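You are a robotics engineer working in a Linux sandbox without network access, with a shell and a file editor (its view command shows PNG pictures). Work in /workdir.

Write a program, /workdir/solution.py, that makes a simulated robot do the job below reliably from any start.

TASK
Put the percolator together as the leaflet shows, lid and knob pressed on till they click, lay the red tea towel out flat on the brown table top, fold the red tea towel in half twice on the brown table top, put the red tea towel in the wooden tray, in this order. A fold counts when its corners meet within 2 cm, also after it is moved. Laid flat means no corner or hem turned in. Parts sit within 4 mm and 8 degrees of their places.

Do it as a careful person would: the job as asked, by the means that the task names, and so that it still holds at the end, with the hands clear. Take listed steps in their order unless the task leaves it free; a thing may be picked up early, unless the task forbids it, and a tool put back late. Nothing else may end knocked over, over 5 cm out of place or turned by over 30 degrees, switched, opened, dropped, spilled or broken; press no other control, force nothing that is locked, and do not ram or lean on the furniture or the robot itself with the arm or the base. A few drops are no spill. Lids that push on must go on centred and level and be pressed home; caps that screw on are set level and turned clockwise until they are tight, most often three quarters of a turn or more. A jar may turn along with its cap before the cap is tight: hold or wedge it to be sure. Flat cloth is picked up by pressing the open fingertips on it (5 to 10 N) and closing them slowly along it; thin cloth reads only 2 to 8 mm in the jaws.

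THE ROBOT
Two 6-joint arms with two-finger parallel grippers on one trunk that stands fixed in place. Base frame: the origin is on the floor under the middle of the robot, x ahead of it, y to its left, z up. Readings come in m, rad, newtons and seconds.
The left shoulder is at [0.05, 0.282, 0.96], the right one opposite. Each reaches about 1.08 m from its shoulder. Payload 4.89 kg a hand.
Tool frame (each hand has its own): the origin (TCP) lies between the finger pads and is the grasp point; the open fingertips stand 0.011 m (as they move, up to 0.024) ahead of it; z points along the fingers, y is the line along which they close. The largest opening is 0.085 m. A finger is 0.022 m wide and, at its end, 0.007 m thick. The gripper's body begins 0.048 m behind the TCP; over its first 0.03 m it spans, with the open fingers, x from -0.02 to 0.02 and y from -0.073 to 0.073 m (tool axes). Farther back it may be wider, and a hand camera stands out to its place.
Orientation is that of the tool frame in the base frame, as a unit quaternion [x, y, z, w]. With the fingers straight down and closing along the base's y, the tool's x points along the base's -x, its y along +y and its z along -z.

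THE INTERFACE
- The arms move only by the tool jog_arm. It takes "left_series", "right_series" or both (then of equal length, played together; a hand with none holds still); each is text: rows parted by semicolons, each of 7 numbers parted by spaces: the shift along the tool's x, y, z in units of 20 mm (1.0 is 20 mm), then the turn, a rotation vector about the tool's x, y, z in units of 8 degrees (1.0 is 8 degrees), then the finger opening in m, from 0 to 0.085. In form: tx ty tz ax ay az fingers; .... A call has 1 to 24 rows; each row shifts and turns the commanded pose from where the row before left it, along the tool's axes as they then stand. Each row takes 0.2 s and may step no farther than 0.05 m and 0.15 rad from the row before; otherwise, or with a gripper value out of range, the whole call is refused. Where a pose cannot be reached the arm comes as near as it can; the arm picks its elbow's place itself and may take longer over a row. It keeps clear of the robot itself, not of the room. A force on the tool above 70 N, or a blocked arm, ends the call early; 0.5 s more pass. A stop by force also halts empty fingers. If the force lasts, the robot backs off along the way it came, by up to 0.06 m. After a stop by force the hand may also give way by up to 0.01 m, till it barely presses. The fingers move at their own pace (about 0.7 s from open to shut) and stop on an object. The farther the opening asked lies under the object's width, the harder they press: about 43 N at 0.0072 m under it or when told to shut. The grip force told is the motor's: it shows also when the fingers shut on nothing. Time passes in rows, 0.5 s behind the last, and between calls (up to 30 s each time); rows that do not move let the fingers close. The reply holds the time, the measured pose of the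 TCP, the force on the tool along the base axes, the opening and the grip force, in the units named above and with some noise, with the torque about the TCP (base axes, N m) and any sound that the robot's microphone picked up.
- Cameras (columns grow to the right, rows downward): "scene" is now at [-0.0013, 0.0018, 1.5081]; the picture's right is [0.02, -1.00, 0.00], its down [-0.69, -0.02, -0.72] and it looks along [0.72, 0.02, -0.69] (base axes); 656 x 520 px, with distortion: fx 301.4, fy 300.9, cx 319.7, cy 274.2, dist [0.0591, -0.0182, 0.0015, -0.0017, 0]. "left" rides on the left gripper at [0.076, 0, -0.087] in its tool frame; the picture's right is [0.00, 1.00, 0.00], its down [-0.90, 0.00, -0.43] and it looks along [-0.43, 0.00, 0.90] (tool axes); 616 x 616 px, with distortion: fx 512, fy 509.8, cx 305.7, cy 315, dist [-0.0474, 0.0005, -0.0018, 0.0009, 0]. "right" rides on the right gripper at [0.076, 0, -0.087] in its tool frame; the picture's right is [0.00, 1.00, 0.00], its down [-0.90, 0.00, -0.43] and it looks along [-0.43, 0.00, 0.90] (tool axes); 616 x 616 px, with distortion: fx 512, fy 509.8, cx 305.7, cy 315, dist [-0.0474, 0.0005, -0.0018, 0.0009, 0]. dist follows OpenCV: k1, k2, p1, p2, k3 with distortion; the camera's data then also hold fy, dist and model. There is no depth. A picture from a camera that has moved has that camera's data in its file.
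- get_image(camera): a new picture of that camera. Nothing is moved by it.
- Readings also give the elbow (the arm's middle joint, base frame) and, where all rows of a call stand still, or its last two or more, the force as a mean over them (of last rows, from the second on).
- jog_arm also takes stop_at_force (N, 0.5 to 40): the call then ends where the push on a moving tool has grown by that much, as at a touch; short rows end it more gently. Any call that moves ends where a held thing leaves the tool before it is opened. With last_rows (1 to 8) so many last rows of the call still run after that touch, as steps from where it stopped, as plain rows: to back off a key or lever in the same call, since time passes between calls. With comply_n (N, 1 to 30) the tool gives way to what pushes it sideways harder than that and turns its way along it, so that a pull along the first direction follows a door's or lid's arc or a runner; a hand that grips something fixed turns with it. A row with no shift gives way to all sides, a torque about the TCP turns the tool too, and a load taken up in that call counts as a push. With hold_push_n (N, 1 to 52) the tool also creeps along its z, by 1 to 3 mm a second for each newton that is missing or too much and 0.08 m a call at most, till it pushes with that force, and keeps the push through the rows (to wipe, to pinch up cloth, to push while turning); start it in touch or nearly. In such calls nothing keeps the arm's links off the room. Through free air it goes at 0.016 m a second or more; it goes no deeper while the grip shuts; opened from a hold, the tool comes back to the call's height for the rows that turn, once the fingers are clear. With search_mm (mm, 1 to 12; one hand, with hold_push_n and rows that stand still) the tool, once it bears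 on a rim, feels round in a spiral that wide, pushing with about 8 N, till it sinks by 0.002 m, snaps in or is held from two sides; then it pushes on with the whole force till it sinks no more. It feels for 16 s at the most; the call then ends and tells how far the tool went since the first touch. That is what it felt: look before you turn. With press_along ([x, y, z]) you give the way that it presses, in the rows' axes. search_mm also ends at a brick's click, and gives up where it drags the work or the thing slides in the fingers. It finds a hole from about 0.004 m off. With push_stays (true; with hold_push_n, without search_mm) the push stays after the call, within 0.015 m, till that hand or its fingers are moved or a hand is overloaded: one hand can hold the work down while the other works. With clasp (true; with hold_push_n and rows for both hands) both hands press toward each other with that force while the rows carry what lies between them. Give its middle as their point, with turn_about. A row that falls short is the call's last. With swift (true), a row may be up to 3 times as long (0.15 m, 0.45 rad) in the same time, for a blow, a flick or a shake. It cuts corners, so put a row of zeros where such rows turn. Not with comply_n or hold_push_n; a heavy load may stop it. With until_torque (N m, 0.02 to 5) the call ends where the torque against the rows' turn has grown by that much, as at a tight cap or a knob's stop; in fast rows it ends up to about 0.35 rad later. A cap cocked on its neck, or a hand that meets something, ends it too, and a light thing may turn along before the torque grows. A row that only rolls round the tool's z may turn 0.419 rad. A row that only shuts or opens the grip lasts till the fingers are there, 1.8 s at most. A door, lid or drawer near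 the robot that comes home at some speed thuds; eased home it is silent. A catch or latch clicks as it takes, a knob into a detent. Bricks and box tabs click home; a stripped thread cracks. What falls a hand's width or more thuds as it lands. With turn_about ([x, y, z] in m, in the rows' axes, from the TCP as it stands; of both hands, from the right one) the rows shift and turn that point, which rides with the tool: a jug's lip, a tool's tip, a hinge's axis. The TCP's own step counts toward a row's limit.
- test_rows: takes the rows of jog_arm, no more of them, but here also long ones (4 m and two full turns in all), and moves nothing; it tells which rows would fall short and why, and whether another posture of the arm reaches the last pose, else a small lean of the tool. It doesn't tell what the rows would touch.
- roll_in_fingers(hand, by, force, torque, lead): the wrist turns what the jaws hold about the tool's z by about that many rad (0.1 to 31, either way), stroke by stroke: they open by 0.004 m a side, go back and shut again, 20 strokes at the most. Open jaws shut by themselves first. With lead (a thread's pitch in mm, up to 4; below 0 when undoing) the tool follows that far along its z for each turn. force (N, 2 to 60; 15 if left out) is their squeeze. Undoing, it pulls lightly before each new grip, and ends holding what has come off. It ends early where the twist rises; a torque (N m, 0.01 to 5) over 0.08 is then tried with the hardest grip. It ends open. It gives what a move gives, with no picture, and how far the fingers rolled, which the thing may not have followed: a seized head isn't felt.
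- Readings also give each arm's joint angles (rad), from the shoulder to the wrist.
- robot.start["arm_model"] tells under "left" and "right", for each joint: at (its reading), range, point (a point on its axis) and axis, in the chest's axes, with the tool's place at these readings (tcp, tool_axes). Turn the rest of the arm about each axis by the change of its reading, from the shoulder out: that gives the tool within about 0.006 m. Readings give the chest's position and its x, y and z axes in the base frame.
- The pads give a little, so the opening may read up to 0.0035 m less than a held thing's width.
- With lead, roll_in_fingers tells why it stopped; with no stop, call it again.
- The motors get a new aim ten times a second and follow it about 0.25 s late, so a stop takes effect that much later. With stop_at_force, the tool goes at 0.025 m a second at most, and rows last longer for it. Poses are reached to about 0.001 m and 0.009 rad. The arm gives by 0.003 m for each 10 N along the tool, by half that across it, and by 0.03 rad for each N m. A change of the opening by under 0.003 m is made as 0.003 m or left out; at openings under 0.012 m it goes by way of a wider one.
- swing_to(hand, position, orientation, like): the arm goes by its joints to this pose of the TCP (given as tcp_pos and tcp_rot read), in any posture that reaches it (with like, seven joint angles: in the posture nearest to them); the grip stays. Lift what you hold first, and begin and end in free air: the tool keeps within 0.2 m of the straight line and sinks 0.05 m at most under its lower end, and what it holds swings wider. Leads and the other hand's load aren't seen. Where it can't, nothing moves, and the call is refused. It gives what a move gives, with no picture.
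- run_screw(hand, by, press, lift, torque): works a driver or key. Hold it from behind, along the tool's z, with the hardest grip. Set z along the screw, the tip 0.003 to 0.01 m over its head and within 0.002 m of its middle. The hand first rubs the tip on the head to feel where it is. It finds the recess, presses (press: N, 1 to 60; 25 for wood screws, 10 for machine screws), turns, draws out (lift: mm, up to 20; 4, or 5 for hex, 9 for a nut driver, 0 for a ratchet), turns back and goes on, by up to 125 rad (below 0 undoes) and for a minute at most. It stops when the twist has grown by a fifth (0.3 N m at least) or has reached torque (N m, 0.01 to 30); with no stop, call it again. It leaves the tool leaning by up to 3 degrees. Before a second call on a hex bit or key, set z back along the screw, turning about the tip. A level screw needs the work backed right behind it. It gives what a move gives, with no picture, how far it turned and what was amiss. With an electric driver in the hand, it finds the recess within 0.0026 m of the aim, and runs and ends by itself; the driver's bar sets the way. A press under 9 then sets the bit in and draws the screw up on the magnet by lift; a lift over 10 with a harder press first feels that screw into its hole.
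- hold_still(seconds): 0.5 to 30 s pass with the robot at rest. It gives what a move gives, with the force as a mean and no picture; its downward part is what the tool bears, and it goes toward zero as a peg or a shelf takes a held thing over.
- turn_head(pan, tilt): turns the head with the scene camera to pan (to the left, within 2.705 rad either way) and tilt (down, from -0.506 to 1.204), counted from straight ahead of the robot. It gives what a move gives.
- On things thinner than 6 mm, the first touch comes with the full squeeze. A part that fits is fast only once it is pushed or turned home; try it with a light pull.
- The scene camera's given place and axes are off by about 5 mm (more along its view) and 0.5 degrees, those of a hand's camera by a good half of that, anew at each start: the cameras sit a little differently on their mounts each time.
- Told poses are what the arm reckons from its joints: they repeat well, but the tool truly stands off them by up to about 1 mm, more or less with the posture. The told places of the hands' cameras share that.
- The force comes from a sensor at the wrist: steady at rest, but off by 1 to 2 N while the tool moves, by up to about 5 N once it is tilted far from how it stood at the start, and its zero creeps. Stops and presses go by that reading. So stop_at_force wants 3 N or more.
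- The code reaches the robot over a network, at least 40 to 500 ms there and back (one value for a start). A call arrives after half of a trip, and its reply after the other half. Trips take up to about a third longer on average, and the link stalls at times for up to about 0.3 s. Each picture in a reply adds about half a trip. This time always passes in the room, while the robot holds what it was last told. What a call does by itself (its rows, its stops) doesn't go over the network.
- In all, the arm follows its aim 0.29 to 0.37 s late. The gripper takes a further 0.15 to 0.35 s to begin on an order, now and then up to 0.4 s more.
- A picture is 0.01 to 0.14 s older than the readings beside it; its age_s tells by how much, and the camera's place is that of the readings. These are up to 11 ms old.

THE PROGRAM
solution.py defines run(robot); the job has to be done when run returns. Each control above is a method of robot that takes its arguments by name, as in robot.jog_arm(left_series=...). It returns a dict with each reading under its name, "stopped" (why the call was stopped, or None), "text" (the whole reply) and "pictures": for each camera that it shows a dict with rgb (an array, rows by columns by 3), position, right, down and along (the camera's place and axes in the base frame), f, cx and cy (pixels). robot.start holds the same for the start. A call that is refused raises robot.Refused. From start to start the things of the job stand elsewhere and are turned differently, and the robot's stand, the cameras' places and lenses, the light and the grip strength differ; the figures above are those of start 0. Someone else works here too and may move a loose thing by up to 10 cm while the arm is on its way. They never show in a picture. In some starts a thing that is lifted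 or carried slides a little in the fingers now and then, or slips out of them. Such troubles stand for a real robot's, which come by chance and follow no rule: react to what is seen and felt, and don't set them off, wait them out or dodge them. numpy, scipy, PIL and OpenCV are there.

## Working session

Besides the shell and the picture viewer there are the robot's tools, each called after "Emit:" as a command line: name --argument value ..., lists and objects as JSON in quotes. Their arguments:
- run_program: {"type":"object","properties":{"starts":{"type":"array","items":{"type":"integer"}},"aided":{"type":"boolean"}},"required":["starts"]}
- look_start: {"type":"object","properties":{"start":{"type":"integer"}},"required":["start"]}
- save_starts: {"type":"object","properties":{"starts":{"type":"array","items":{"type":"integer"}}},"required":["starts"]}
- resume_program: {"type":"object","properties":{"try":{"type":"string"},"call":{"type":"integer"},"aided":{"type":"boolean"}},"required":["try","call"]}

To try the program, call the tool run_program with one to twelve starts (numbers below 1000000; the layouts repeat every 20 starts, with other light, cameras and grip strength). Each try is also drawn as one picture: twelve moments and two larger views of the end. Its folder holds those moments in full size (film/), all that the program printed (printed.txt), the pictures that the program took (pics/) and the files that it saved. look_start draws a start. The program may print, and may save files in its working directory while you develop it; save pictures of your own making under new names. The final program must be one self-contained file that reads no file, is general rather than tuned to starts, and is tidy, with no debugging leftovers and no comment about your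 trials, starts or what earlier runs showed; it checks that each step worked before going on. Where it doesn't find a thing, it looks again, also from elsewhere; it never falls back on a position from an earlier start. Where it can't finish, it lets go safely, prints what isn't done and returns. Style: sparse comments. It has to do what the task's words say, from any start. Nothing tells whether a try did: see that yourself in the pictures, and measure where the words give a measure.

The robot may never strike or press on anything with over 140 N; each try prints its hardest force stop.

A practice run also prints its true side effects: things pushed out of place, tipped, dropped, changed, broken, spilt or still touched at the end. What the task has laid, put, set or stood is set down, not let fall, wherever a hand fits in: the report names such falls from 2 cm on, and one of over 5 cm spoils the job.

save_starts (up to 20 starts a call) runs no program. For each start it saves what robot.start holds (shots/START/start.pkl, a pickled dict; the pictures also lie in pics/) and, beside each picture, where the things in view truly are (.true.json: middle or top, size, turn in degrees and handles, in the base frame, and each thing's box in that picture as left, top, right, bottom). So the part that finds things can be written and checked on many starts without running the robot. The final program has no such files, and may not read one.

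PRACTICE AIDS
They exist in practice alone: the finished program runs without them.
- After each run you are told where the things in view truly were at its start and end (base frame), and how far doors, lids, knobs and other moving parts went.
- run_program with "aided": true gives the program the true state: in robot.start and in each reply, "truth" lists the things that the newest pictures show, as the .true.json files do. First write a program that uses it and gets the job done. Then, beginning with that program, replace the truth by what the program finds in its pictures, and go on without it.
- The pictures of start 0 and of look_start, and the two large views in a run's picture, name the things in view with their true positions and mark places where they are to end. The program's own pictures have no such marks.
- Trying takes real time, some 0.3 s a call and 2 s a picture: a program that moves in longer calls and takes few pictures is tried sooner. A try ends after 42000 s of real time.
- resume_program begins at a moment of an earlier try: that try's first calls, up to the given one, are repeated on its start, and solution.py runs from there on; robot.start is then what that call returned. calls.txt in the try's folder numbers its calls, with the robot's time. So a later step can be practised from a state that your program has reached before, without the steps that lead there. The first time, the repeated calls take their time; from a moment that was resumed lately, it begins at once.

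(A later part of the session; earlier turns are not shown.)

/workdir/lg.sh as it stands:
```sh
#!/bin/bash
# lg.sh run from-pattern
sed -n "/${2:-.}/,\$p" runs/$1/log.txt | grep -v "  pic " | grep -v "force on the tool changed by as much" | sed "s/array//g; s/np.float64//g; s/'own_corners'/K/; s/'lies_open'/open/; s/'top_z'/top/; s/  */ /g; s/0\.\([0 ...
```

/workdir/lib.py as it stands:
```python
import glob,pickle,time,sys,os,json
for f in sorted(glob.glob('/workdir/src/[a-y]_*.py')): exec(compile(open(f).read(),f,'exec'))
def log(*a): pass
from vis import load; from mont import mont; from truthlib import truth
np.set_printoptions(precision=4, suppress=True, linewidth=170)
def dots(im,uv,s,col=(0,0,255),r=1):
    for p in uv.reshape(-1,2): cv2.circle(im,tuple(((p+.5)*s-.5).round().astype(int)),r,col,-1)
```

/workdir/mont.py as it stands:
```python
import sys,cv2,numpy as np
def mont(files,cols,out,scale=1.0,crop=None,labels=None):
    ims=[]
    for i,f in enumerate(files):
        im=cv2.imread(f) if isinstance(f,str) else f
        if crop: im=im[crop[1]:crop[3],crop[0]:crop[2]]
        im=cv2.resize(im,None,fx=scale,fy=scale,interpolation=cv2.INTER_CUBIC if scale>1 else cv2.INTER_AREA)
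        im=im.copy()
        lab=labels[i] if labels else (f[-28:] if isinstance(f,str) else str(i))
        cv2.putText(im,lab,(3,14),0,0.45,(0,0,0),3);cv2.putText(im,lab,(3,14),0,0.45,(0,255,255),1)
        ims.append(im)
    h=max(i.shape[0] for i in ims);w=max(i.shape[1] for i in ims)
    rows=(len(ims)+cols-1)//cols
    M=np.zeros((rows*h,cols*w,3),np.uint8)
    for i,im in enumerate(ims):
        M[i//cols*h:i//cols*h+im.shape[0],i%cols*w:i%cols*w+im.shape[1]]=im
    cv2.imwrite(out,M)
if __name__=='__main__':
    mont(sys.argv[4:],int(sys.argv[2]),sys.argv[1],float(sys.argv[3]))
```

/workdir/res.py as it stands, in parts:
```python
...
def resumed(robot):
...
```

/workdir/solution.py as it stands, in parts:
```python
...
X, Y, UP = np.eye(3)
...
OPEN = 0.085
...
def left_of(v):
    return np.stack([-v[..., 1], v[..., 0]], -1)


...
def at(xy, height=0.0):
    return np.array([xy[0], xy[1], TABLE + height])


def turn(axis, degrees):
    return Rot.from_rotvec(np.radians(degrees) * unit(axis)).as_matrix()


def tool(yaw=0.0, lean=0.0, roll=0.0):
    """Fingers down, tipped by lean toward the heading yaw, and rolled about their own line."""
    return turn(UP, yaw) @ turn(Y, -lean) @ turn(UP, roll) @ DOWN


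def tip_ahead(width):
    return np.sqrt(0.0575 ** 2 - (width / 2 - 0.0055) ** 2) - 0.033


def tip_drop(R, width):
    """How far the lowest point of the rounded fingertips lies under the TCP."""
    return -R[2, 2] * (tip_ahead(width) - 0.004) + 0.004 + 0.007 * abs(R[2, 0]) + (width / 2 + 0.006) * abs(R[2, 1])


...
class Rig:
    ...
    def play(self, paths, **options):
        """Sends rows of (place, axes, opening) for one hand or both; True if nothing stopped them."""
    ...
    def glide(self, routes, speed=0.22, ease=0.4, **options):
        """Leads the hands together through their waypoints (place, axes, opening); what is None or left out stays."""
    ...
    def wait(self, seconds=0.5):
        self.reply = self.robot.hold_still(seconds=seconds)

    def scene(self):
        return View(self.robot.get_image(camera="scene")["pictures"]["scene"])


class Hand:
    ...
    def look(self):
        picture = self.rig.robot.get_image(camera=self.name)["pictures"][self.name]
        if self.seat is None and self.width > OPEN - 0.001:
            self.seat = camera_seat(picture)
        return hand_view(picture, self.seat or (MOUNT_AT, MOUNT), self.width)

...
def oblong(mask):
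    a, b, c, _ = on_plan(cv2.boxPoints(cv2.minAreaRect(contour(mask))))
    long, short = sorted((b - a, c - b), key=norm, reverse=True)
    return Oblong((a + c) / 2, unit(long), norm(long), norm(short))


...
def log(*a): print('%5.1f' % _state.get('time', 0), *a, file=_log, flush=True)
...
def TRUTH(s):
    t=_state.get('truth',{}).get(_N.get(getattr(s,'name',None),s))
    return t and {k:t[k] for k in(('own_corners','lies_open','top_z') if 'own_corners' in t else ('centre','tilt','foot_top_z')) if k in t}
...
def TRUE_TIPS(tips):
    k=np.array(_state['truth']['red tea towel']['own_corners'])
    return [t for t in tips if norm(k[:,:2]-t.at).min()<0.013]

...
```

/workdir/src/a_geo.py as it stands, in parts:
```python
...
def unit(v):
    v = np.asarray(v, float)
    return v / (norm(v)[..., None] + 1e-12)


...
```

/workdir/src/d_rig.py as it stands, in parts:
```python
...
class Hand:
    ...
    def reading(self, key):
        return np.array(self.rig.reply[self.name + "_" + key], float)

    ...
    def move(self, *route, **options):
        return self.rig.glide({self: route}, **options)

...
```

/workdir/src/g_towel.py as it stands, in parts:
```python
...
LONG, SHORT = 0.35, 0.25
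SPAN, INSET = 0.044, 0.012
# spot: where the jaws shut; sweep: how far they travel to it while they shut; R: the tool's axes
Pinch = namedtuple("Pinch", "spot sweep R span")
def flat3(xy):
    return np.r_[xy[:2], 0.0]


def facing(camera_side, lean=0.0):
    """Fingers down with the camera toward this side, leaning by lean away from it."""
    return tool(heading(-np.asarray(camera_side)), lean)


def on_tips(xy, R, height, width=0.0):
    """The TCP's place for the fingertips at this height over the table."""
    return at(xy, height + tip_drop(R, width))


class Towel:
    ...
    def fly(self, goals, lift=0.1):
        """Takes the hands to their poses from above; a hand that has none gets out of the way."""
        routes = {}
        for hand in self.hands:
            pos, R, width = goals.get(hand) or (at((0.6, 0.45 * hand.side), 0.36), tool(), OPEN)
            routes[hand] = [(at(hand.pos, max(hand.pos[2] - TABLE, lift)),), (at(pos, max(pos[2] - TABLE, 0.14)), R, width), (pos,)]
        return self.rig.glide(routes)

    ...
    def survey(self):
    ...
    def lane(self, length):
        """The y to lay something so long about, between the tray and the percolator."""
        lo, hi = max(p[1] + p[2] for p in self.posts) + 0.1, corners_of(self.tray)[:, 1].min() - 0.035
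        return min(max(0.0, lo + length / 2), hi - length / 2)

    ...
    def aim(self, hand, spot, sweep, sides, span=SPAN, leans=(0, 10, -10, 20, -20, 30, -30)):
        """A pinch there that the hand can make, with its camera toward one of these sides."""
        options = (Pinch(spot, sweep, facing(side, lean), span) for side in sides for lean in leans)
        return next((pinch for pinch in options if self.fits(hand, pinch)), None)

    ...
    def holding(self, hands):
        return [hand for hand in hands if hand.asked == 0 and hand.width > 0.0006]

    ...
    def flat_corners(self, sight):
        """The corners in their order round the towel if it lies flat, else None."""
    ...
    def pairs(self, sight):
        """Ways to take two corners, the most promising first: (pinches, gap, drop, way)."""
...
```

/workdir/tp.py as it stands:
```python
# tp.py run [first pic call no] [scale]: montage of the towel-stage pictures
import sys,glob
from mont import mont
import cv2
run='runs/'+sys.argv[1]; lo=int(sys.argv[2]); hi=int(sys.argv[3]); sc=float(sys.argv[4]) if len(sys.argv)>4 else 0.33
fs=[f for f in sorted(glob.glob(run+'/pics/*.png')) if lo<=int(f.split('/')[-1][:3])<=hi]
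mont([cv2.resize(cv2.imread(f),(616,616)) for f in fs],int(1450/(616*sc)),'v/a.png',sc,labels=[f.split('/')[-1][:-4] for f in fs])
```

```bash
cd /workdir && ./lg.sh 013_start55 taut 330; grep -E "lifted| up " runs/013_start55/log.txt | sed 's/array//g' | cut -c1-70; python3 tp.py 013_start55 190 999 0.33
```

```text
282.2 taut [(([.955 , .193, 1.0343]), .002, ([ 0.3, -3.1, -1.9])), (([ .954, -.190, 1.0364]), .002, ([ 0.6, 2.7, -0.5]))] {K: [[.984, -0.21, .796], [.966, -0.21, .997], [.963, .208, .999], [0.97, .193, .792]], open: 0.1, top: 1.028}
283.6 taut [(([.955 , .193, 1.0342]), .002, ([ 0., -3., -2.])), (([ .954, -.190, 1.0363]), .002, ([ 0.5, 3. , -0.9]))]
288.1 low [(([.708, .193, .793]), .002, ([-0.9, -2.4, 1.6])), (([ .706, -.191, .793]), .002, ([0.2, 2.6, 0.4]))] {K: [[.913, -.207, .754], [.684, -0.21, .761], [.688, .209, .764], [.907, 0.2, .741]], open: 0.82, top: .785}
291.0 down [(([.725, .193, .768]), .002, ([-0.4, -3.1, 1.1])), (([ .725, -.191, .768 ]), .002, ([0.1, 2.7, 0.3]))] {K: [[.912, -.208, .753], [.708, -0.21, .742], [0.71, .208, .741], [.907, 0.2, .741]], open: 0.75, top: .759}
294.8 opened [(([.702, .194, .764]), .044, ([ 0.8, -0.1, 4.7])), (([ .702, -.192, .764]), .044, ([ 0.7, -0.5, 4.1]))] {K: [[.883, -.226, .748], [.664, -.208, .747], [.681, .204, .741], [.912, .184, .741]], open: 0.81, top: 0.76}
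297.5 smoothed [(([.672, .196, .764]), .044, ([ 0.6, -0.7, 2.9])), (([ .672, -.194, .763]), .044, ([1.4, 0.8, 3.1]))] {K: [[.853, -.225, .749], [.636, -.211, .744], [0.65, .207, .741], [.882, .186, .741]], open: 0.83, top: .758}
303.9 sight True [ .757 -.007] [([.646, .207], 84, (0.52)), ([.858, -.226], 85, (0.51)), ([.883, .188], 94, (0.47)), ([.635, -0.21], 92, (0.42))] {K: [[.853, -.224, .749], [.634, -0.21, .742], [.646, .205, .744], [.881, .185, .741]], open: 0.83, top: 0.76}
303.9 flat? Oblong(centre=([ .754 , -.008]), along=([.059, .998]), length=(.424), width=(.241)) .927
303.9 FLAT False
325.6 pinched [(([.765, .175, .766]), ([-2.6, 1.2, 8. ])), (([ .743, -.191, .765]), ([1.1, 0.5, 5.7]))]
326.8 lifted [(([.765, .175, .771]), .002, ([-0.3, -0.1, 0.3])), (([ .743, -.192, .770]), .002, ([ 0.1, 0.5, -0.3]))] {K: [[0.82, -.228, .745], [.634, -.209, .742], [.647, .205, .741], [.866, .184, .741]], open: 0.76, top: .765}
331.1 hung [(([.689, .185, .921]), .002, ([ 0.1, -0.7, 1.2])), (([ .689, -.184, .921]), .002, ([-0.2, 0.4, 0.2]))] {K: [[.683, -.215, .811], [.651, -0.2, .766], [.679, .208, .763], [.678, .199, .798]], open: 0.11, top: .913}
334.4 down [(([.830, .185, .771]), .002, ([-0.6, 0. , 1.2])), (([ .829, -.184, .772 ]), .002, ([-0.3, 1.3, 0.6]))] {K: [[.741, -.215, .741], [.679, -.201, .742], [.731, 0.21, .741], [.731, 0.2, .747]], open: 0.52, top: .764}
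342.5 sight True [ .772 -.007] [([.853, .207], 89, (0.59)), ([.716, .211], 92, (0.51)), ([.681, -.201], 93, (0.48)), ([.848, -.212], 77, (-0.5))] {K: [[0.74, -.216, .741], [0.68, -.202, .741], [.732, .209, .741], [.731, .199, .748]], open: 0.53, top: .758}
342.5 flat? Oblong(centre=([ .766, -.003]), along=([.014, .999]), length=(.427), width=(.166)) .866
342.5 TEST .012 .044 1 10
352.9 pinched [(([.712, .156, .766]), ([-0.8, 3.6, 10.4]))]
354.2 lifted [(([.710, .155, .770]), .004, ([-0.7, 0.6, 0. ]))] {K: [[.738, -.212, .741], [.674, -.193, .742], [.731, .171, .741], [.727, .175, .741]], open: 0.5, top: .767}
356.5 up [(([.710, .135, .840]), .004, ([-0.6, 0. , -0.2]))] {K: [[.738, -.212, .741], [.674, -.193, .742], [0.73, 0.14, .799], [.729, .195, .745]], open: 0.49, top: .834}
364.1 TEST -.004 .044 1 7
374.2 pinched [(([ .707, -.177, .768]), ([ 0.1, -2.2, 8.2]))]
376.2 lifted [(([ .706 , -.176, .773]), .001, ([0. , 0.2, 0.3]))] {K: [[.739, -.212, .741], [.677, -0.18, 0.76], [.733, .158, .741], [.732, .199, .744]], open: 0.5, top: .771}
378.4 up [(([ .705, -.156, .843]), .001, ([0.5, 0.2, 0.4]))] {K: [[.738, -.212, .741], [.676, -.155, 0.83], [.733, .158, .741], [.732, .199, .744]], open: 0.49, top: 0.83}
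389.1 sight True [ .768 -.013] [([.837, .207], 87, (0.52)), ([.675, -.197], 94, (0.44)), ([.842, -.213], 80, (0.13)), ([.709, .168], 129, (-2.44)), ([.733, .198], 131, (-2.69))] {K: [[.738, -.213, .741], [.674, -.198, .741], [.733, .158, .741], [.732, .199, .744]], open: 0.51, top: .771}
269.6 lifted [(([0.8141, 0.1294, 0.7716]), 0.0028, ([-0.5, -0.8, -0.2]
326.8 lifted [(([0.7652, 0.1754, 0.7712]), 0.0028, ([-0.3, -0.1,  0.3]
354.2 lifted [(([0.7103, 0.1559, 0.7706]), 0.0044, ([-0.7,  0.6,  0. ]
356.5 up [(([0.7102, 0.1356, 0.8408]), 0.0044, ([-0.6,  0. , -0.2]))] 
376.2 lifted [(([ 0.706 , -0.1768,  0.7734]), 0.0016, ([0. , 0.2, 0.3]
378.4 up [(([ 0.7054, -0.1565,  0.8436]), 0.0016, ([0.5, 0.2, 0.4]))] 
```

View /workdir/v/a.png

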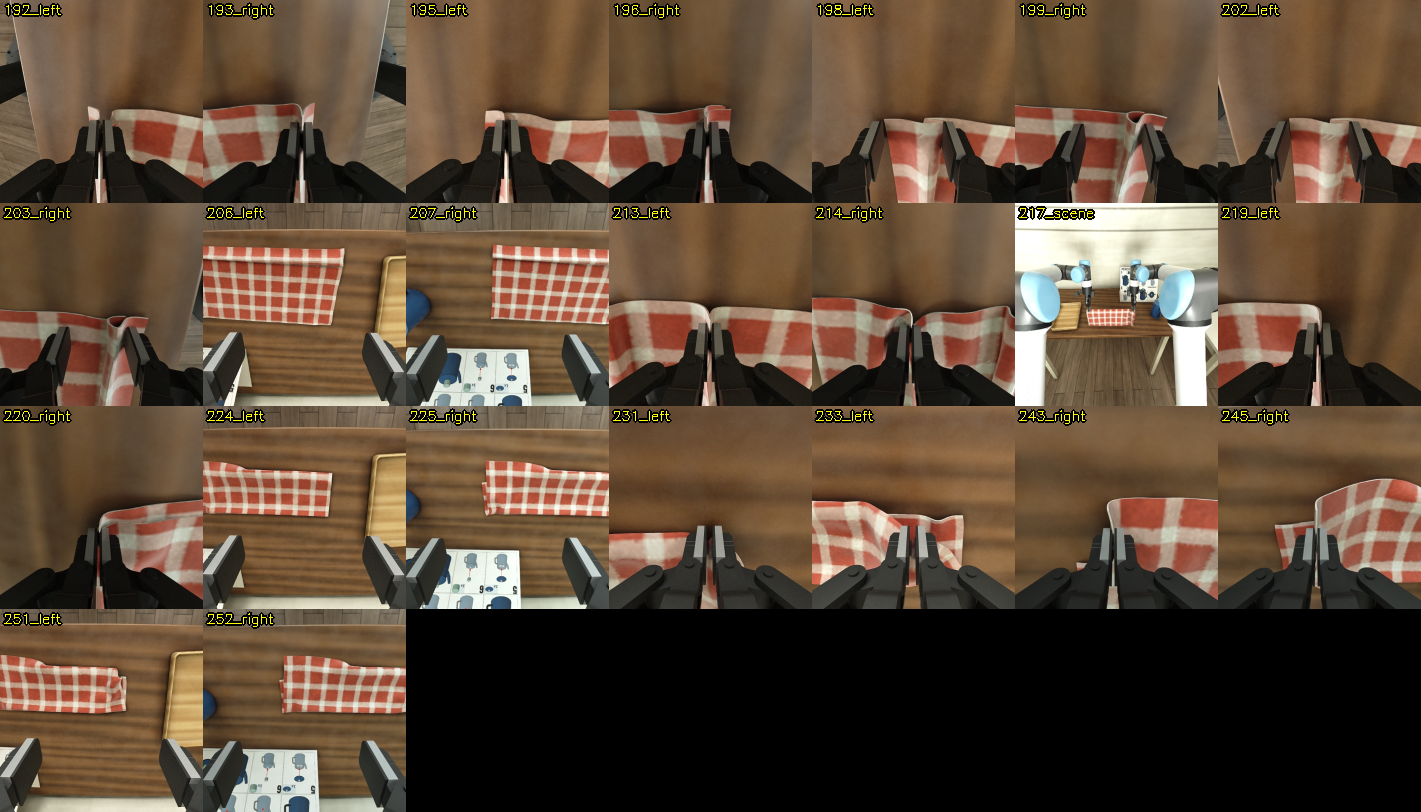

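```bash
cd /workdir
python3 - <<'E'
s=open('/workdir/src/g_towel.py').read()
s=s.replace('''    """The TCP's place for the fingertips at this height over the table."""
    return at(xy, height + tip_drop(R, width))
''','''    """The TCP's place for the fingertips at this place and height over the table."""
    return at(xy - R[:2, 2] * tip_ahead(width), height + tip_drop(R, width))


def trailing(R, way, degrees):
    """The tool tipped so that its fingertips lag behind on this way."""
    return turn(flat3(left_of(way)), degrees) @ R
''').replace("SPAN, INSET = 0.044, 0.012","SPAN, INSET = 0.044, 0.016")
open('/workdir/src/g_towel.py','w').write(s)
E
cat > dev/xlib.py <<'E'
def shot(rig, what, hands):
    for h in hands: h.look()
    log(what, [(h.pos, round(h.width * 1000, 1), h.force) for h in hands], TRUTH("red tea towel"))

def pinch2(self, pinches, push=7):
    rig = self.rig
    self.fly({hand: (on_tips(p.spot - p.sweep, p.R, 0.04, p.span), p.R, p.span) for hand, p in pinches.items()})
    rig.glide({hand: [(on_tips(p.spot - p.sweep, p.R, 0.004, p.span), p.R)] for hand, p in pinches.items()}, speed=0.05)
    shot(rig, 'over', pinches)
    shares = np.r_[0, 0, 0, 0, np.linspace(0, 1, 10)[1:], 1, 1]
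    rig.play({hand: [(hand.pos + flat3(p.sweep) * max(0, s - 0.2 * (s < 1)) + UP * 0.0001 * (i % 2), p.R, p.span * (1 - s)) for i, s in enumerate(shares)] for hand, p in pinches.items()}, hold_push_n=push)
    rig.glide({hand: [(hand.pos + UP * 0.009, None, 0)] for hand in pinches}, speed=0.05, ease=0.2)
    shot(rig, 'lifted', pinches)
    return self.holding(pinches)

def hang(rig, ends, upright, way, run, drop, lean):
    routes = {}
    for h, end in ends.items():
        R = trailing(upright[h], way, lean)
        routes[h] = [(h.pos + UP * 0.04,), (at((h.pos[:2] + end - way * run) / 2, drop + 0.07), trailing(upright[h], way, lean / 3)), (on_tips(end - way * run, R, drop + 0.045), R)]
    rig.glide(routes, speed=0.15)
    rig.wait(); rig.scene()
    log('hung', [(h.pos, h.width * 1000) for h in ends], TRUTH("red tea towel"))

def sweep(rig, ends, upright, way, steps, **kw):
    """steps: (distance before the end, height of the fingertips, lean)"""
    return rig.glide({h: [(on_tips(end - way * back, trailing(upright[h], way, lean), height), trailing(upright[h], way, lean)) for back, height, lean in steps] for h, end in ends.items()}, **kw)

def lay_flat(towel):
    rig, hands, way = towel.rig, towel.hands, -X[:2]
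    mid = towel.lane(0.45)
    upright = {h: tool(0, 0, -90 * np.sign(h.R[1, 0])) for h in hands}
    hang(rig, {h: np.array([0.72, mid + h.side * 0.15]) for h in hands}, upright, way, 0.24, 0.215, 30)
    rig.glide({h: [(h.pos + Y * h.side * 0.07,)] for h in hands}, speed=0.01, ease=0, stop_at_force=4)
    ends = {h: np.array([0.72, h.pos[1]]) for h in hands}
    sweep(rig, ends, upright, way, [(0.225, 0.225, 30), (0.035, 0.045, 0), (0.005, 0.028, -20)], speed=0.12)
    sweep(rig, ends, upright, way, [(0.005, 0.004, -20)], speed=0.05)
    shot(rig, 'down', hands)
    rows = {}
    for h in hands:
        rows[h] = []
        for d, lean, w in [(0, -20, 0)] * 3 + [(0.001, -13, 0), (0.002, -6, 0), (0.003, 0, 0), (0.004, 6, 0), (0.005, 12, 0)] + [(0.005 + 0.045 * k, 12, min(0.044, 0.088 * k)) for k in np.linspace(0, 1, 13)[1:]]:
            R = trailing(upright[h], way, lean)
            xy = ends[h] + way * (d - 0.005 - w / 2) + Y[:2] * h.side * 0.06 * d
            rows[h].append((on_tips(xy, R, 0.004, w), R, w))
    rig.play(rows, hold_push_n=4)
    shot(rig, 'smoothed', hands)
    rig.glide({h: [(h.pos + UP * 0.04,)] for h in hands}, speed=0.06)

def let_off(rig, hands, way, width=0.035, back=0.04):
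    rig.play({h: [(h.pos + h.R[:, 1] * np.sign(h.R[:2, 1] @ way) * width / 2 * k, h.R, width * k) for k in (0.25, 0.5, 0.75, 1, 1, 1)] for h in hands})
    shot(rig, 'opened', hands)
    rig.glide({h: [(h.pos - h.R[:, 2] * back,)] for h in hands}, speed=0.06)

def fold1(towel, s):
    rig = towel.rig; L, R = hands = towel.hands
    along = s.along * np.sign(s.along[1]); across = left_of(along)
    pinches = {h: towel.aim(h, s.centre - h.side * across * (s.width / 2 - 0.026), np.zeros(2), (across,), leans=(12, 20)) for h in hands}
    if len(pinch2(towel, pinches)) < 2: return
    ends = {R: np.array([0.63 + 0.026, 0.08]), L: np.array([0.63 + s.width - 0.026, 0.08])}
    upright = {h: tool(0, 12) for h in hands}; way = Y[:2]; drop = s.length / 2 - 0.022
    hang(rig, ends, upright, way, drop + 0.02, drop, 25)
    sweep(rig, ends, upright, way, [(drop + 0.005, drop + 0.01, 25), (0.04, 0.035, 15), (0, 0.008, 0)], speed=0.12)
    shot(rig, 'down', hands)
    let_off(rig, hands, way, 0.03)

def scoop(edge, inward, camera, lean=0, span=0.05):
    return Pinch(edge + (span - 0.005) * inward, span / 2 * inward, trailing(facing(camera, lean), -inward, 4), span)

def fold2(towel, s):
    rig = towel.rig; L, R = hands = towel.hands
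    way = -s.along * np.sign(s.along[0]); left = -left_of(way)
    pinches = {h: scoop(s.centre - way * s.length / 2 + left * h.side * (s.width / 2 - (0.03 if h is L else 0.022)), way, left * h.side, 15 * (h is L)) for h in hands}
    if len(pinch2(towel, pinches, 6)) < 2: return
    travel = s.length - 0.09
    ends = {h: p.spot + way * travel for h, p in pinches.items()}
    upright = {h: facing(left * h.side, 15 * (h is L)) for h in hands}
    sweep(rig, ends, upright, way, [(travel - 0.012, 0.04, 5), (0.65 * travel, 0.075, 20), (0.4 * travel, 0.075, 35)], speed=0.1)
    shot(rig, 'arc', hands)
    sweep(rig, ends, upright, way, [(0.02, 0.03, 50), (0, 0.008, 50)], speed=0.08)
    shot(rig, 'down', hands)
    let_off(rig, hands, -way, 0.045, 0.06)

def carry(towel, s):
    rig = towel.rig; L = rig.left
    along = s.along * np.sign(s.along[1]); inward = left_of(along)
    p = scoop(s.centre - inward * s.width / 2, inward, along)
    if not pinch2(towel, {L: p}, 6): return
    tray = towel.tray; ahead = tray.along * np.sign(tray.along[0]); way = left_of(ahead)
    ends = {L: tray.centre + way * (s.width / 2 - 0.045)}; upright = {L: facing(-ahead)}; drop = s.width - 0.045
    hang(rig, ends, upright, way, drop + 0.015, drop + 0.015, 25)
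    sweep(rig, ends, upright, way, [(drop + 0.01, drop + 0.015, 25), (0.025, 0.04, 5), (0, 0.014, -10)], speed=0.08)
    shot(rig, 'down', [L])
    let_off(rig, [L], way, 0.035, 0.06)
    towel.fly({L: (at((min(tray.centre[0] - 0.1, 0.76), tray.centre[1]), 0.36), tool(0, 8), OPEN)})
    shot(rig, 'end', [L])
E
cat dev/xlib.py - > dev/x4.py <<'E'
def run(robot):
    rig, pot, towel = resumed(robot)
    sight = towel.survey()
    pair = towel.pairs(sight._replace(tips=TRUE_TIPS(sight.tips)))
    if len(pinch2(towel, pair[0])) < 2: return
    lay_flat(towel)
    for step in (fold1, fold2, carry):
        sight = towel.survey(); towel.flat_corners(sight)
        step(towel, oblong(sight.mask))
E
python3 res.py 010_start55 dev/x4.py; python3 -m pyflakes solution.py 2>/dev/null | head
```

```text
(no output)
```

Emit:
resume_program --try "010_start55" --call 140 --aided true

```text
start 55: the program ran to its end; ended at 271 s after 12 calls; force stops 0; side effects: perc towel is still touched; picture: runs/014_start55/film.png
truly, at the start (base frame, m): percolator pot middle [0.802, -0.204, 0.802], turned 174.0 degrees; pump stem middle [0.657, 0.053, 0.798], turned -151.0 degrees; grounds basket middle [0.888, -0.45, 0.759], turned -70.0 degrees; spreader disc middle [0.685, -0.053, 0.747], turned 28.0 degrees; percolator lid middle [0.725, -0.394, 0.754], turned 33.0 degrees; lid knob middle [0.671, -0.207, 0.753], turned -172.0 degrees; red tea towel middle [0.901, 0.158, 0.759], its own corners [[0.801, 0.152, 0.741], [0.894, 0.202, 0.741], [1.053, 0.233, 0.741], [0.909, 0.085, 0.741]], 28% lying open; brown table top top [0.91, 0.1, 0.74], turned -90.0 degrees; wooden tray inside top [0.802, 0.432, 0.744], turned -86.0 degrees
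truly, at the end (base frame, m): red tea towel middle [0.752, -0.047, 0.749], its own corners [[0.74, -0.285, 0.751], [0.652, -0.176, 0.742], [0.819, 0.152, 0.744], [0.736, 0.05, 0.748]], 47% lying open; wooden tray middle [0.802, 0.432, 0.755], turned -86.0 degrees; leaflet middle [1.071, -0.315, 0.873], turned -91.0 degrees
```

```bash
cd /workdir && ./lg.sh 014_start55 . 330; python3 tp.py 014_start55 0 999 0.39
```

```text
255.5 sight True [ .745 -.037] [([0.79, .183], 86, (0.58)), ([.655, -.177], 95, (0.43)), ([.748, -.291], 68, (-0.83))] {K: [[.744, -.283, .757], [.655, -.176, .742], [.789, .183, .741], [.735, 0.05, .745]], open: 0.49, top: .776}
255.5 pair [.789 .182] [ .654 -.176] False .289 -1
263.7 over [(([.802, .141, .766 ]), 43.6, ([-0.4, 0.3, 1.1])), (([ .686, -.147, .766]), 44.4, ([ 0.3, -0.1, 1.2]))] {K: [[.741, -.285, 0.75], [.655, -.176, .742], [0.79, .183, .741], [.735, 0.05, .745]], open: 0.5, top: .776}
270.9 lifted [(([.817, .126, .771]), 2.4, ([ 0.1, 0.2, -0.4])), (([ .708, -.143, .772]), 0.0, ([ 0.1, 0.2, -0.4]))] {K: [[0.74, -.285, .751], [.652, -.176, .742], [.819, .152, .744], [.736, 0.05, .748]], open: 0.47, top: .776}
```

View /workdir/v/a.png

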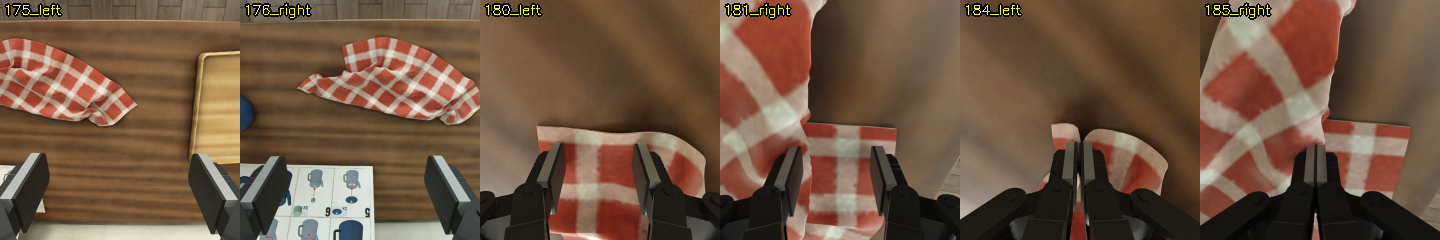

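```bash
cd /workdir && sed -n '218,226p' runs/012_start55/calls.txt | cut -c1-120; cat dev/xlib.py - > dev/x5.py <<'E'
def test(towel, h, edge, inward, camera, a, tilt, push, level=False, span=None):
    rig = towel.rig
    span = span or a + 0.008
    inward, edge = np.array(inward, float), np.array(edge)
    R = trailing(facing(camera), -inward, tilt); spot = edge + a * inward; mid = spot - inward * span / 2
    log('TEST', h.name, edge, 'a', a, 'tilt', tilt, 'push', push)
    h.move((at(h.pos, 0.12),), (on_tips(mid, R, 0.1, span), R, span), (on_tips(mid, R, 0.02, span),))
    h.move((on_tips(mid, R, 0.005, span),), speed=0.05)
    h.look()
    m0, f0 = h.reading('moment'), h.force
    for k in range(4):
        R = trailing(facing(camera), -inward, tilt)
        rig.play({h: [(on_tips(mid, R, 0, span) * [1, 1, 0] + UP * h.pos[2], R, span)] * 5}, hold_push_n=push)
        m, f = h.reading('moment') - m0, h.force - f0
        lever = (-m[:2] @ left_of(inward) + 0.022 * -(f[:2] @ inward)) / f[2]
        log(' press', tilt, h.pos, f, m, 'lever', round(lever * 1000, 1))
        if not level or abs(lever) < 0.3 * span: break
        tilt -= 2.5 * np.sign(lever)
    start = h.pos
    shares = np.r_[0, np.linspace(0, 1, 11)[1:], 1, 1]
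    rig.play({h: [(start + flat3(inward) * span / 2 * max(0, s - 0.2 * (s < 1)), R, span * (1 - s)) for s in shares]}, hold_push_n=push)
    low = h.pos
    h.move((low + UP * 0.009, None, 0), speed=0.05, ease=0.2)
    shot(rig, ' lifted', [h])
    h.move((low + UP * 0.06 + flat3(inward) * 0.015,), speed=0.1)
    shot(rig, ' up', [h])
    h.move((low + UP * 0.004 - flat3(inward) * 0.004,), speed=0.06)
    let_off(rig, [h], -inward, 0.04)

def run(robot):
    rig, pot, towel = resumed(robot)
    L, R = towel.hands
    sight = towel.survey()
    test(towel, L, (0.785, 0.205), (0, -1), (-1, 0), 0.045, 3, 7, True)
    test(towel, R, (0.785, -0.207), (0, 1), (-1, 0), 0.024, 3, 7, True)
    towel.survey()
    test(towel, L, (0.846, 0.07), (-1, 0), (0, 1), 0.022, 0, 7)
    towel.survey()
    test(towel, R, (0.698, -0.05), (1, 0), (0, -1), 0.03, 3, 7, True)
    towel.survey()
E
python3 res.py 010_start55 dev/x5.py
```

```text
(no output)
```

```bash
cd /workdir && wc -l runs/012_start55/calls.txt; sed -n '1,3p;40,60p' runs/012_start55/calls.txt | cut -c1-100; tail -22 runs/012_start55/calls.txt | cut -c1-80
```

```text
205 runs/012_start55/calls.txt
1 2.3 s jog_arm
2 2.4 s get_image
3 6.3 s jog_arm
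40 66.8 s jog_arm
41 69.9 s jog_arm
42 70.1 s get_image
43 72.1 s jog_arm
44 74.1 s jog_arm
45 75.8 s jog_arm
46 77.2 s jog_arm
47 78.9 s jog_arm
48 79.0 s get_image
49 82.1 s jog_arm
50 82.2 s get_image
51 83.9 s jog_arm
52 85.4 s jog_arm
53 87.0 s jog_arm
54 90.2 s jog_arm
55 90.3 s get_image
56 92.3 s jog_arm
57 94.6 s jog_arm
58 96.4 s jog_arm
59 97.8 s jog_arm
60 99.3 s jog_arm
184 330.2 s get_image
185 330.4 s get_image
186 332.6 s jog_arm
187 336.4 s jog_arm
188 336.6 s get_image
189 336.8 s get_image
190 340.4 s jog_arm
191 342.4 s jog_arm
192 346.9 s jog_arm
193 348.1 s jog_arm
194 348.3 s get_image
195 351.8 s jog_arm
196 353.0 s hold_still
197 353.1 s get_image
198 357.4 s jog_arm
199 357.6 s get_image
200 359.3 s jog_arm
201 359.5 s get_image
202 361.8 s jog_arm
203 364.8 s jog_arm
204 365.0 s get_image
205 365.2 s get_image
```

Emit:
resume_program --try "012_start55" --call 187 --aided true

```text
start 55: the program ran to its end; ended at 457 s after 74 calls; force stops 0; side effects: none; picture: runs/015_start55/film.png
truly, at the start (base frame, m): percolator pot middle [0.802, -0.204, 0.802], turned 174.0 degrees; pump stem middle [0.657, 0.053, 0.798], turned -151.0 degrees; grounds basket middle [0.888, -0.45, 0.759], turned -70.0 degrees; spreader disc middle [0.685, -0.053, 0.747], turned 28.0 degrees; percolator lid middle [0.725, -0.394, 0.754], turned 33.0 degrees; lid knob middle [0.671, -0.207, 0.753], turned -172.0 degrees; red tea towel middle [0.901, 0.158, 0.759], its own corners [[0.801, 0.152, 0.741], [0.894, 0.202, 0.741], [1.053, 0.233, 0.741], [0.909, 0.085, 0.741]], 28% lying open; brown table top top [0.91, 0.1, 0.74], turned -90.0 degrees; wooden tray inside top [0.802, 0.432, 0.744], turned -86.0 degrees
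truly, at the end (base frame, m): percolator pot middle [0.802, -0.459, 0.802], turned 173.0 degrees; percolator lid middle [0.804, -0.46, 0.873], turned 46.0 degrees; lid knob middle [0.804, -0.46, 0.89], turned -177.0 degrees; red tea towel middle [0.77, -0.004, 0.743], its own corners [[0.796, -0.208, 0.749], [0.833, -0.207, 0.742], [0.838, 0.198, 0.75], [0.806, 0.195, 0.743]], 54% lying open; brown table top top [0.91, 0.1, 0.74], turned -90.0 degrees; wooden tray inside top [0.802, 0.432, 0.744], turned -86.0 degrees
```

```bash
cd /workdir; ./lg.sh 015_start55 . 250 | grep -v sight; python3 tp.py 015_start55 0 999 0.33
```

```text
339.0 TEST left [.785 .205] a .045 tilt 3 push 7
347.0 press 3 [.785 .187 .761] [-1.4 -0.3 8.3] [0.46 0.21 0.03] lever -56.2
348.9 press 5.5 [.785 .188 .763] [0. 0.6 6. ] [ 0.36 -0.01 -0.01] lever -57.8
350.7 press 8.0 [.785 .189 .764] [ 0. -0.4 4.5] [ 0.41 -0.07 0.05] lever -93.1
352.5 press 10.5 [.785 .190 .766] [1.3 0.4 4.3] [ 0.32 0.06 -0.03] lever -72.4
357.6 lifted [(([.784, .163, .773]), 6.4, ([ 0.1, -0.1, -0.3]))] {K: [[.811, -.208, .752], [.845, -.201, .742], [.831, .184, .751], [0.81, .165, .754]], open: 0.51, top: .768}
359.7 up [(([.784, .149, .825]), 6.4, ([-0.3, -0.6, -0.3]))] {K: [[.811, -.208, .752], [.845, -.201, .742], [.835, .166, .803], [0.81, 0.15, .807]], open: 0.49, top: 0.82}
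364.3 opened [(([.784, .188, .766]), 40.4, ([ 0.1, -1.2, 2.1]))] {K: [[.811, -.208, .752], [.845, -.201, .742], [.839, .201, .757], [.811, .195, .744]], open: 0.54, top: .757}
366.6 TEST right [ .785 -.207] a .024 tilt 3 push 7
373.7 press 3 [ .785 -.200 .764] [-2.2 -0.2 7.3] [ 0.11 0. -0.01] lever 15.7
375.6 press 0.5 [ .785 -.198 .765] [-0.6 -0.2 7.2] [ 0.21 -0.08 0.01] lever 29.8
377.4 press -2.0 [ .785 -.198 .766] [1. 0.1 6.2] [ 0.12 -0.08 -0.02] lever 19.0
379.3 press -4.5 [ .785 -.197 .767] [0.3 0. 5.9] [ 0.14 -0.06 -0.01] lever 23.7
384.1 lifted [(([ .784, -.181, .771]), 0.0, ([ 0.3, 0. , -0.4]))] {K: [[0.81, -.211, 0.75], [.845, -.203, .742], [.843, .198, .751], [.812, .198, .743]], open: 0.56, top: .753}
386.2 up [(([ .785 , -.166, .826 ]), 0.0, ([ 0.5, -0.1, -0.4]))] {K: [[0.81, -.211, 0.75], [.845, -.203, .742], [.843, .198, .751], [.812, .198, .743]], open: 0.56, top: .753}
390.8 opened [(([ .784, -.206, .771]), 39.6, ([-0.3, 0.3, -0.2]))] {K: [[0.81, -.212, 0.75], [.845, -.203, .742], [.843, .198, .751], [.812, .198, .743]], open: 0.56, top: .753}
395.9 TEST left [.846 0.07 ] a .022 tilt 0 push 7
405.7 press 0 [.839 .069 .765] [-0.3 0.3 5.8] [ 0.07 0.26 -0.02] lever 43.7
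410.6 lifted [(([.823, .069, .770]), 0.0, ([0.1, 0. , 0.1]))] {K: [[0.81, -.212, 0.75], [.845, -.203, .742], [.845, .198, 0.75], [.814, .198, .743]], open: 0.56, top: .753}
412.6 up [(([.811, .069, .825]), 0.0, ([ 0.4, 0. , -0.1]))] {K: [[0.81, -.212, 0.75], [.845, -.203, .742], [.845, .198, 0.75], [.813, .198, .743]], open: 0.56, top: .753}
417.2 opened [(([.849, .069, .770]), 39.6, ([-0.6, -0.1, 0.5]))] {K: [[0.81, -.212, 0.75], [.845, -.203, .742], [.845, .198, 0.75], [.813, .198, .743]], open: 0.56, top: .753}
423.4 TEST right [ .698 -0.05 ] a 0.03 tilt 3 push 7
433.3 press 3 [ .708 -.049 .763] [-1.7 -0.5 6.4] [-0.07 0.15 -0.02] lever -17.6
435.2 press 5.5 [ .707 -.050 .764] [-1.2 -1.4 6.5] [-0.02 0.24 0.04] lever -32.9
437.0 press 8.0 [ .705 -.049 .766] [-0.9 -0.6 6.8] [-0.07 0.19 -0.06] lever -25.0
438.9 press 10.5 [ .704 -.049 .766] [-1.5 -0.6 6.4] [-0.02 0.24 -0.03] lever -32.3
443.7 lifted [(([ .723, -.049, .771]), 2.0, ([ 0.2, 0.1, -0.1]))] {K: [[.811, -.213, .748], [.846, -.205, .742], [.845, .198, 0.75], [.813, .198, .743]], open: 0.54, top: .764}
445.8 up [(([ .738, -.049, .825]), 2.0, ([ 0. , 0.3, -0.6]))] {K: [[.796, -.208, .749], [.833, -.207, .742], [.838, .198, 0.75], [.806, .195, .743]], open: 0.49, top: .818}
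450.4 opened [(([ .700, -.049, .766]), 40.0, ([1.6, 0.3, 1.7]))] {K: [[.796, -.208, .749], [.833, -.207, .742], [.838, .198, 0.75], [.806, .195, .743]], open: 0.54, top: .761}
```

View /workdir/v/a.png

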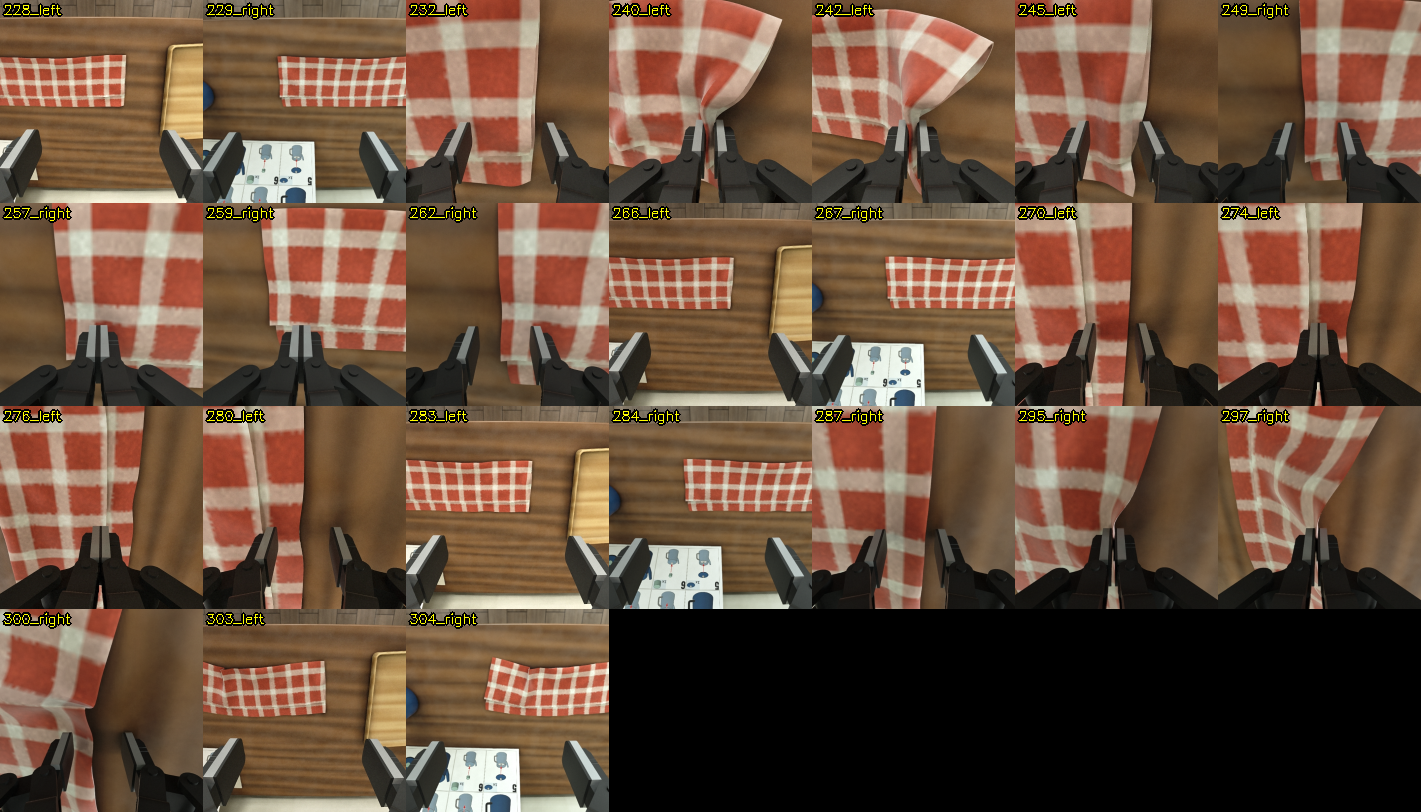

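```bash
cd /workdir
sed -i 's/SPAN, INSET = 0.044, 0.016/SPAN, INSET = 0.044, 0.013/' src/g_towel.py
sed -i 's/trailing(facing(camera, lean), -inward, 4), span)/trailing(facing(camera, lean), -inward, 9), span)/; s/def scoop(edge, inward, camera, lean=0, span=0.05)/def scoop(edge, inward, camera, lean=0, span=0.052)/; s/Pinch(edge + (span - 0.005) \* inward/Pinch(edge + (span - 0.007) * inward/' dev/xlib.py
cat dev/xlib.py - > dev/x4.py <<'E'
def run(robot):
    rig, pot, towel = resumed(robot)
    sight = towel.survey()
    pair = towel.pairs(sight._replace(tips=TRUE_TIPS(sight.tips)))
    if len(pinch2(towel, {h: p._replace(R=trailing(p.R, -unit(p.sweep), 4)) for h, p in pair[0].items()})) < 2: return
    lay_flat(towel)
    for step in (fold1, fold2, carry):
        sight = towel.survey(); towel.flat_corners(sight)
        step(towel, oblong(sight.mask))
E
python3 res.py 010_start55 dev/x4.py
```

```text
(no output)
```

Emit:
resume_program --try "010_start55" --call 140 --aided true

```text
start 55: the program ran to its end; ended at 270 s after 12 calls; force stops 0; side effects: perc towel is still touched; picture: runs/016_start55/film.png
truly, at the start (base frame, m): percolator pot middle [0.802, -0.204, 0.802], turned 174.0 degrees; pump stem middle [0.657, 0.053, 0.798], turned -151.0 degrees; grounds basket middle [0.888, -0.45, 0.759], turned -70.0 degrees; spreader disc middle [0.685, -0.053, 0.747], turned 28.0 degrees; percolator lid middle [0.725, -0.394, 0.754], turned 33.0 degrees; lid knob middle [0.671, -0.207, 0.753], turned -172.0 degrees; red tea towel middle [0.901, 0.158, 0.759], its own corners [[0.801, 0.152, 0.741], [0.894, 0.202, 0.741], [1.053, 0.233, 0.741], [0.909, 0.085, 0.741]], 28% lying open; brown table top top [0.91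, 0.1, 0.74], turned -90.0 degrees; wooden tray inside top [0.802, 0.432, 0.744], turned -86.0 degrees
truly, at the end (base frame, m): percolator pot middle [0.802, -0.459, 0.802], turned 173.0 degrees; red tea towel middle [0.755, -0.048, 0.749], its own corners [[0.741, -0.284, 0.753], [0.694, -0.168, 0.741], [0.812, 0.166, 0.742], [0.735, 0.049, 0.746]], 45% lying open; brown table top top [0.91, 0.1, 0.74], turned -90.0 degrees; wooden tray middle [0.802, 0.432, 0.755], turned -86.0 degrees; leaflet middle [1.071, -0.315, 0.873], turned -91.0 degrees
```

```bash
cd /workdir && ./lg.sh 016_start55 over 330; python3 tp.py 016_start55 178 999 0.58
```

```text
263.6 over [(([.798, .144, .767]), 43.6, ([ 0. , -0.1, 0.5])), (([ .682, -.149, .769]), 44.4, ([0. , 0.1, 0.1]))] {K: [[.743, -.284, .755], [.655, -.176, .742], [.789, .183, .741], [.735, 0.05, .745]], open: 0.49, top: .776}
269.6 lifted [(([.813, .129, .771]), 0.0, ([-0.2, -0.9, -0.2])), (([ .703, -.144, .772]), 2.4, ([ 0.2, 0.2, -0.5]))] {K: [[.741, -.284, .753], [.694, -.168, .741], [.812, .166, .742], [.735, .049, .746]], open: 0.45, top: .776}
```

View /workdir/v/a.png

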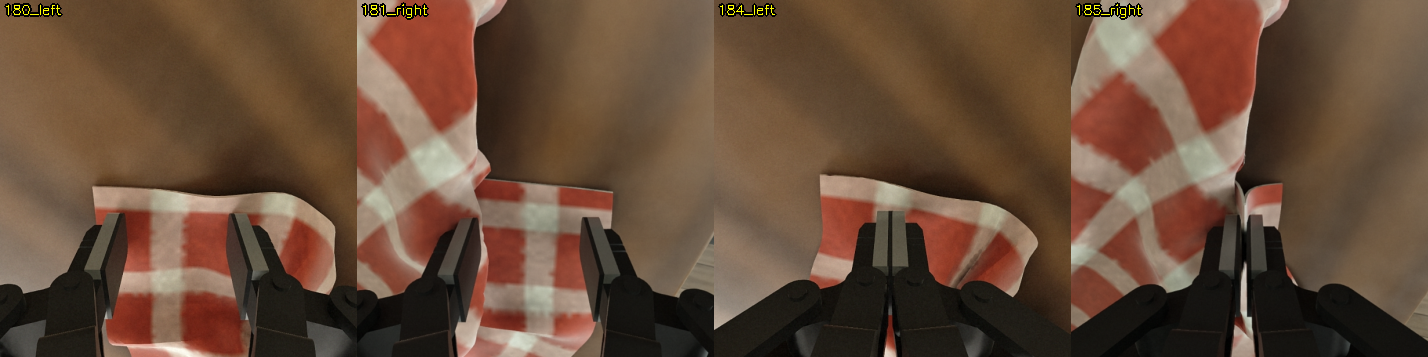

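```bash
cd /workdir
python3 - <<'E'
s=open('/workdir/dev/xlib.py').read()
s=s.replace("def pinch2(self, pinches, push=7):","def pinch2(self, pinches, push=7, level=True):")
s=s.replace("""    shares = np.r_[0, 0, 0, 0, np.linspace(0, 1, 10)[1:], 1, 1]
""","""    def rock(tilts, count):
        rows = {}
        for h, p in pinches.items():
            R = p.R @ turn(X, tilts[h])
            pos = np.r_[on_tips(p.spot - p.sweep, R, 0, p.span)[:2], h.pos[2]]
            half = h.R @ Rot.from_rotvec(Rot.from_matrix(h.R.T @ R).as_rotvec() / 2).as_matrix()
            rows[h] = [((pos + h.pos) / 2, half, p.span)] + [(pos, R, p.span)] * count
        rig.play(rows, hold_push_n=push)
        log('rock', [(round(tilts[h], 1), round(h.pos[2] * 1000, 1), h.force[2], h.reading('moment') @ h.R[:, 0]) for h in pinches])
        return {h: h.pos[2] + 0.0001 * h.force[2] for h in pinches}
    if level:
        one, other = rock(dict.fromkeys(pinches, 6), 7), rock(dict.fromkeys(pinches, -6), 7)
        rock({h: np.degrees((other[h] - one[h]) / (p.span + 0.01)) for h, p in pinches.items()}, 4)
        pinches = {h: p._replace(R=h.R) for h, p in pinches.items()}
    shares = np.r_[[0] * (1 if level else 5), np.linspace(0, 1, 10)[1:], 1, 1]
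""")
s=s.replace("pinch2(towel, pinches, 6)","pinch2(towel, pinches, 7, False)").replace("pinch2(towel, {L: p}, 6)","pinch2(towel, {L: p}, 7, False)")
open('/workdir/dev/xlib.py','w').write(s)
E
cat dev/xlib.py - > dev/x4.py <<'E'
def run(robot):
    rig, pot, towel = resumed(robot)
    sight = towel.survey()
    pair = towel.pairs(sight._replace(tips=TRUE_TIPS(sight.tips)))
    if len(pinch2(towel, pair[0])) < 2: return
    lay_flat(towel)
    for step in (fold1, fold2, carry):
        sight = towel.survey(); towel.flat_corners(sight)
        step(towel, oblong(sight.mask))
E
python3 res.py 010_start55 dev/x4.py
```

```text
(no output)
```

Emit:
resume_program --try "010_start55" --call 140 --aided true

```text
start 55: the program ran to its end; ended at 392 s after 88 calls; force stops 0; side effects: none; picture: runs/017_start55/film.png
truly, at the start (base frame, m): percolator pot middle [0.802, -0.204, 0.802], turned 174.0 degrees; pump stem middle [0.657, 0.053, 0.798], turned -151.0 degrees; grounds basket middle [0.888, -0.45, 0.759], turned -70.0 degrees; spreader disc middle [0.685, -0.053, 0.747], turned 28.0 degrees; percolator lid middle [0.725, -0.394, 0.754], turned 33.0 degrees; lid knob middle [0.671, -0.207, 0.753], turned -172.0 degrees; red tea towel middle [0.901, 0.158, 0.759], its own corners [[0.801, 0.152, 0.741], [0.894, 0.202, 0.741], [1.053, 0.233, 0.741], [0.909, 0.085, 0.741]], 28% lying open; brown table top top [0.91, 0.1, 0.74], turned -90.0 degrees; wooden tray inside top [0.802, 0.432, 0.744], turned -86.0 degrees
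truly, at the end (base frame, m): percolator pot middle [0.802, -0.459, 0.802], turned 173.0 degrees; percolator lid middle [0.804, -0.46, 0.873], turned 46.0 degrees; lid knob middle [0.804, -0.46, 0.89], turned -177.0 degrees; red tea towel middle [0.767, -0.004, 0.745], its own corners [[0.88, -0.101, 0.769], [0.68, -0.098, 0.757], [0.634, -0.109, 0.746], [0.889, -0.083, 0.741]], 47% lying open; brown table top top [0.91, 0.1, 0.74], turned -90.0 degrees; leaflet middle [1.071, -0.315, 0.873], turned -91.0 degrees
```

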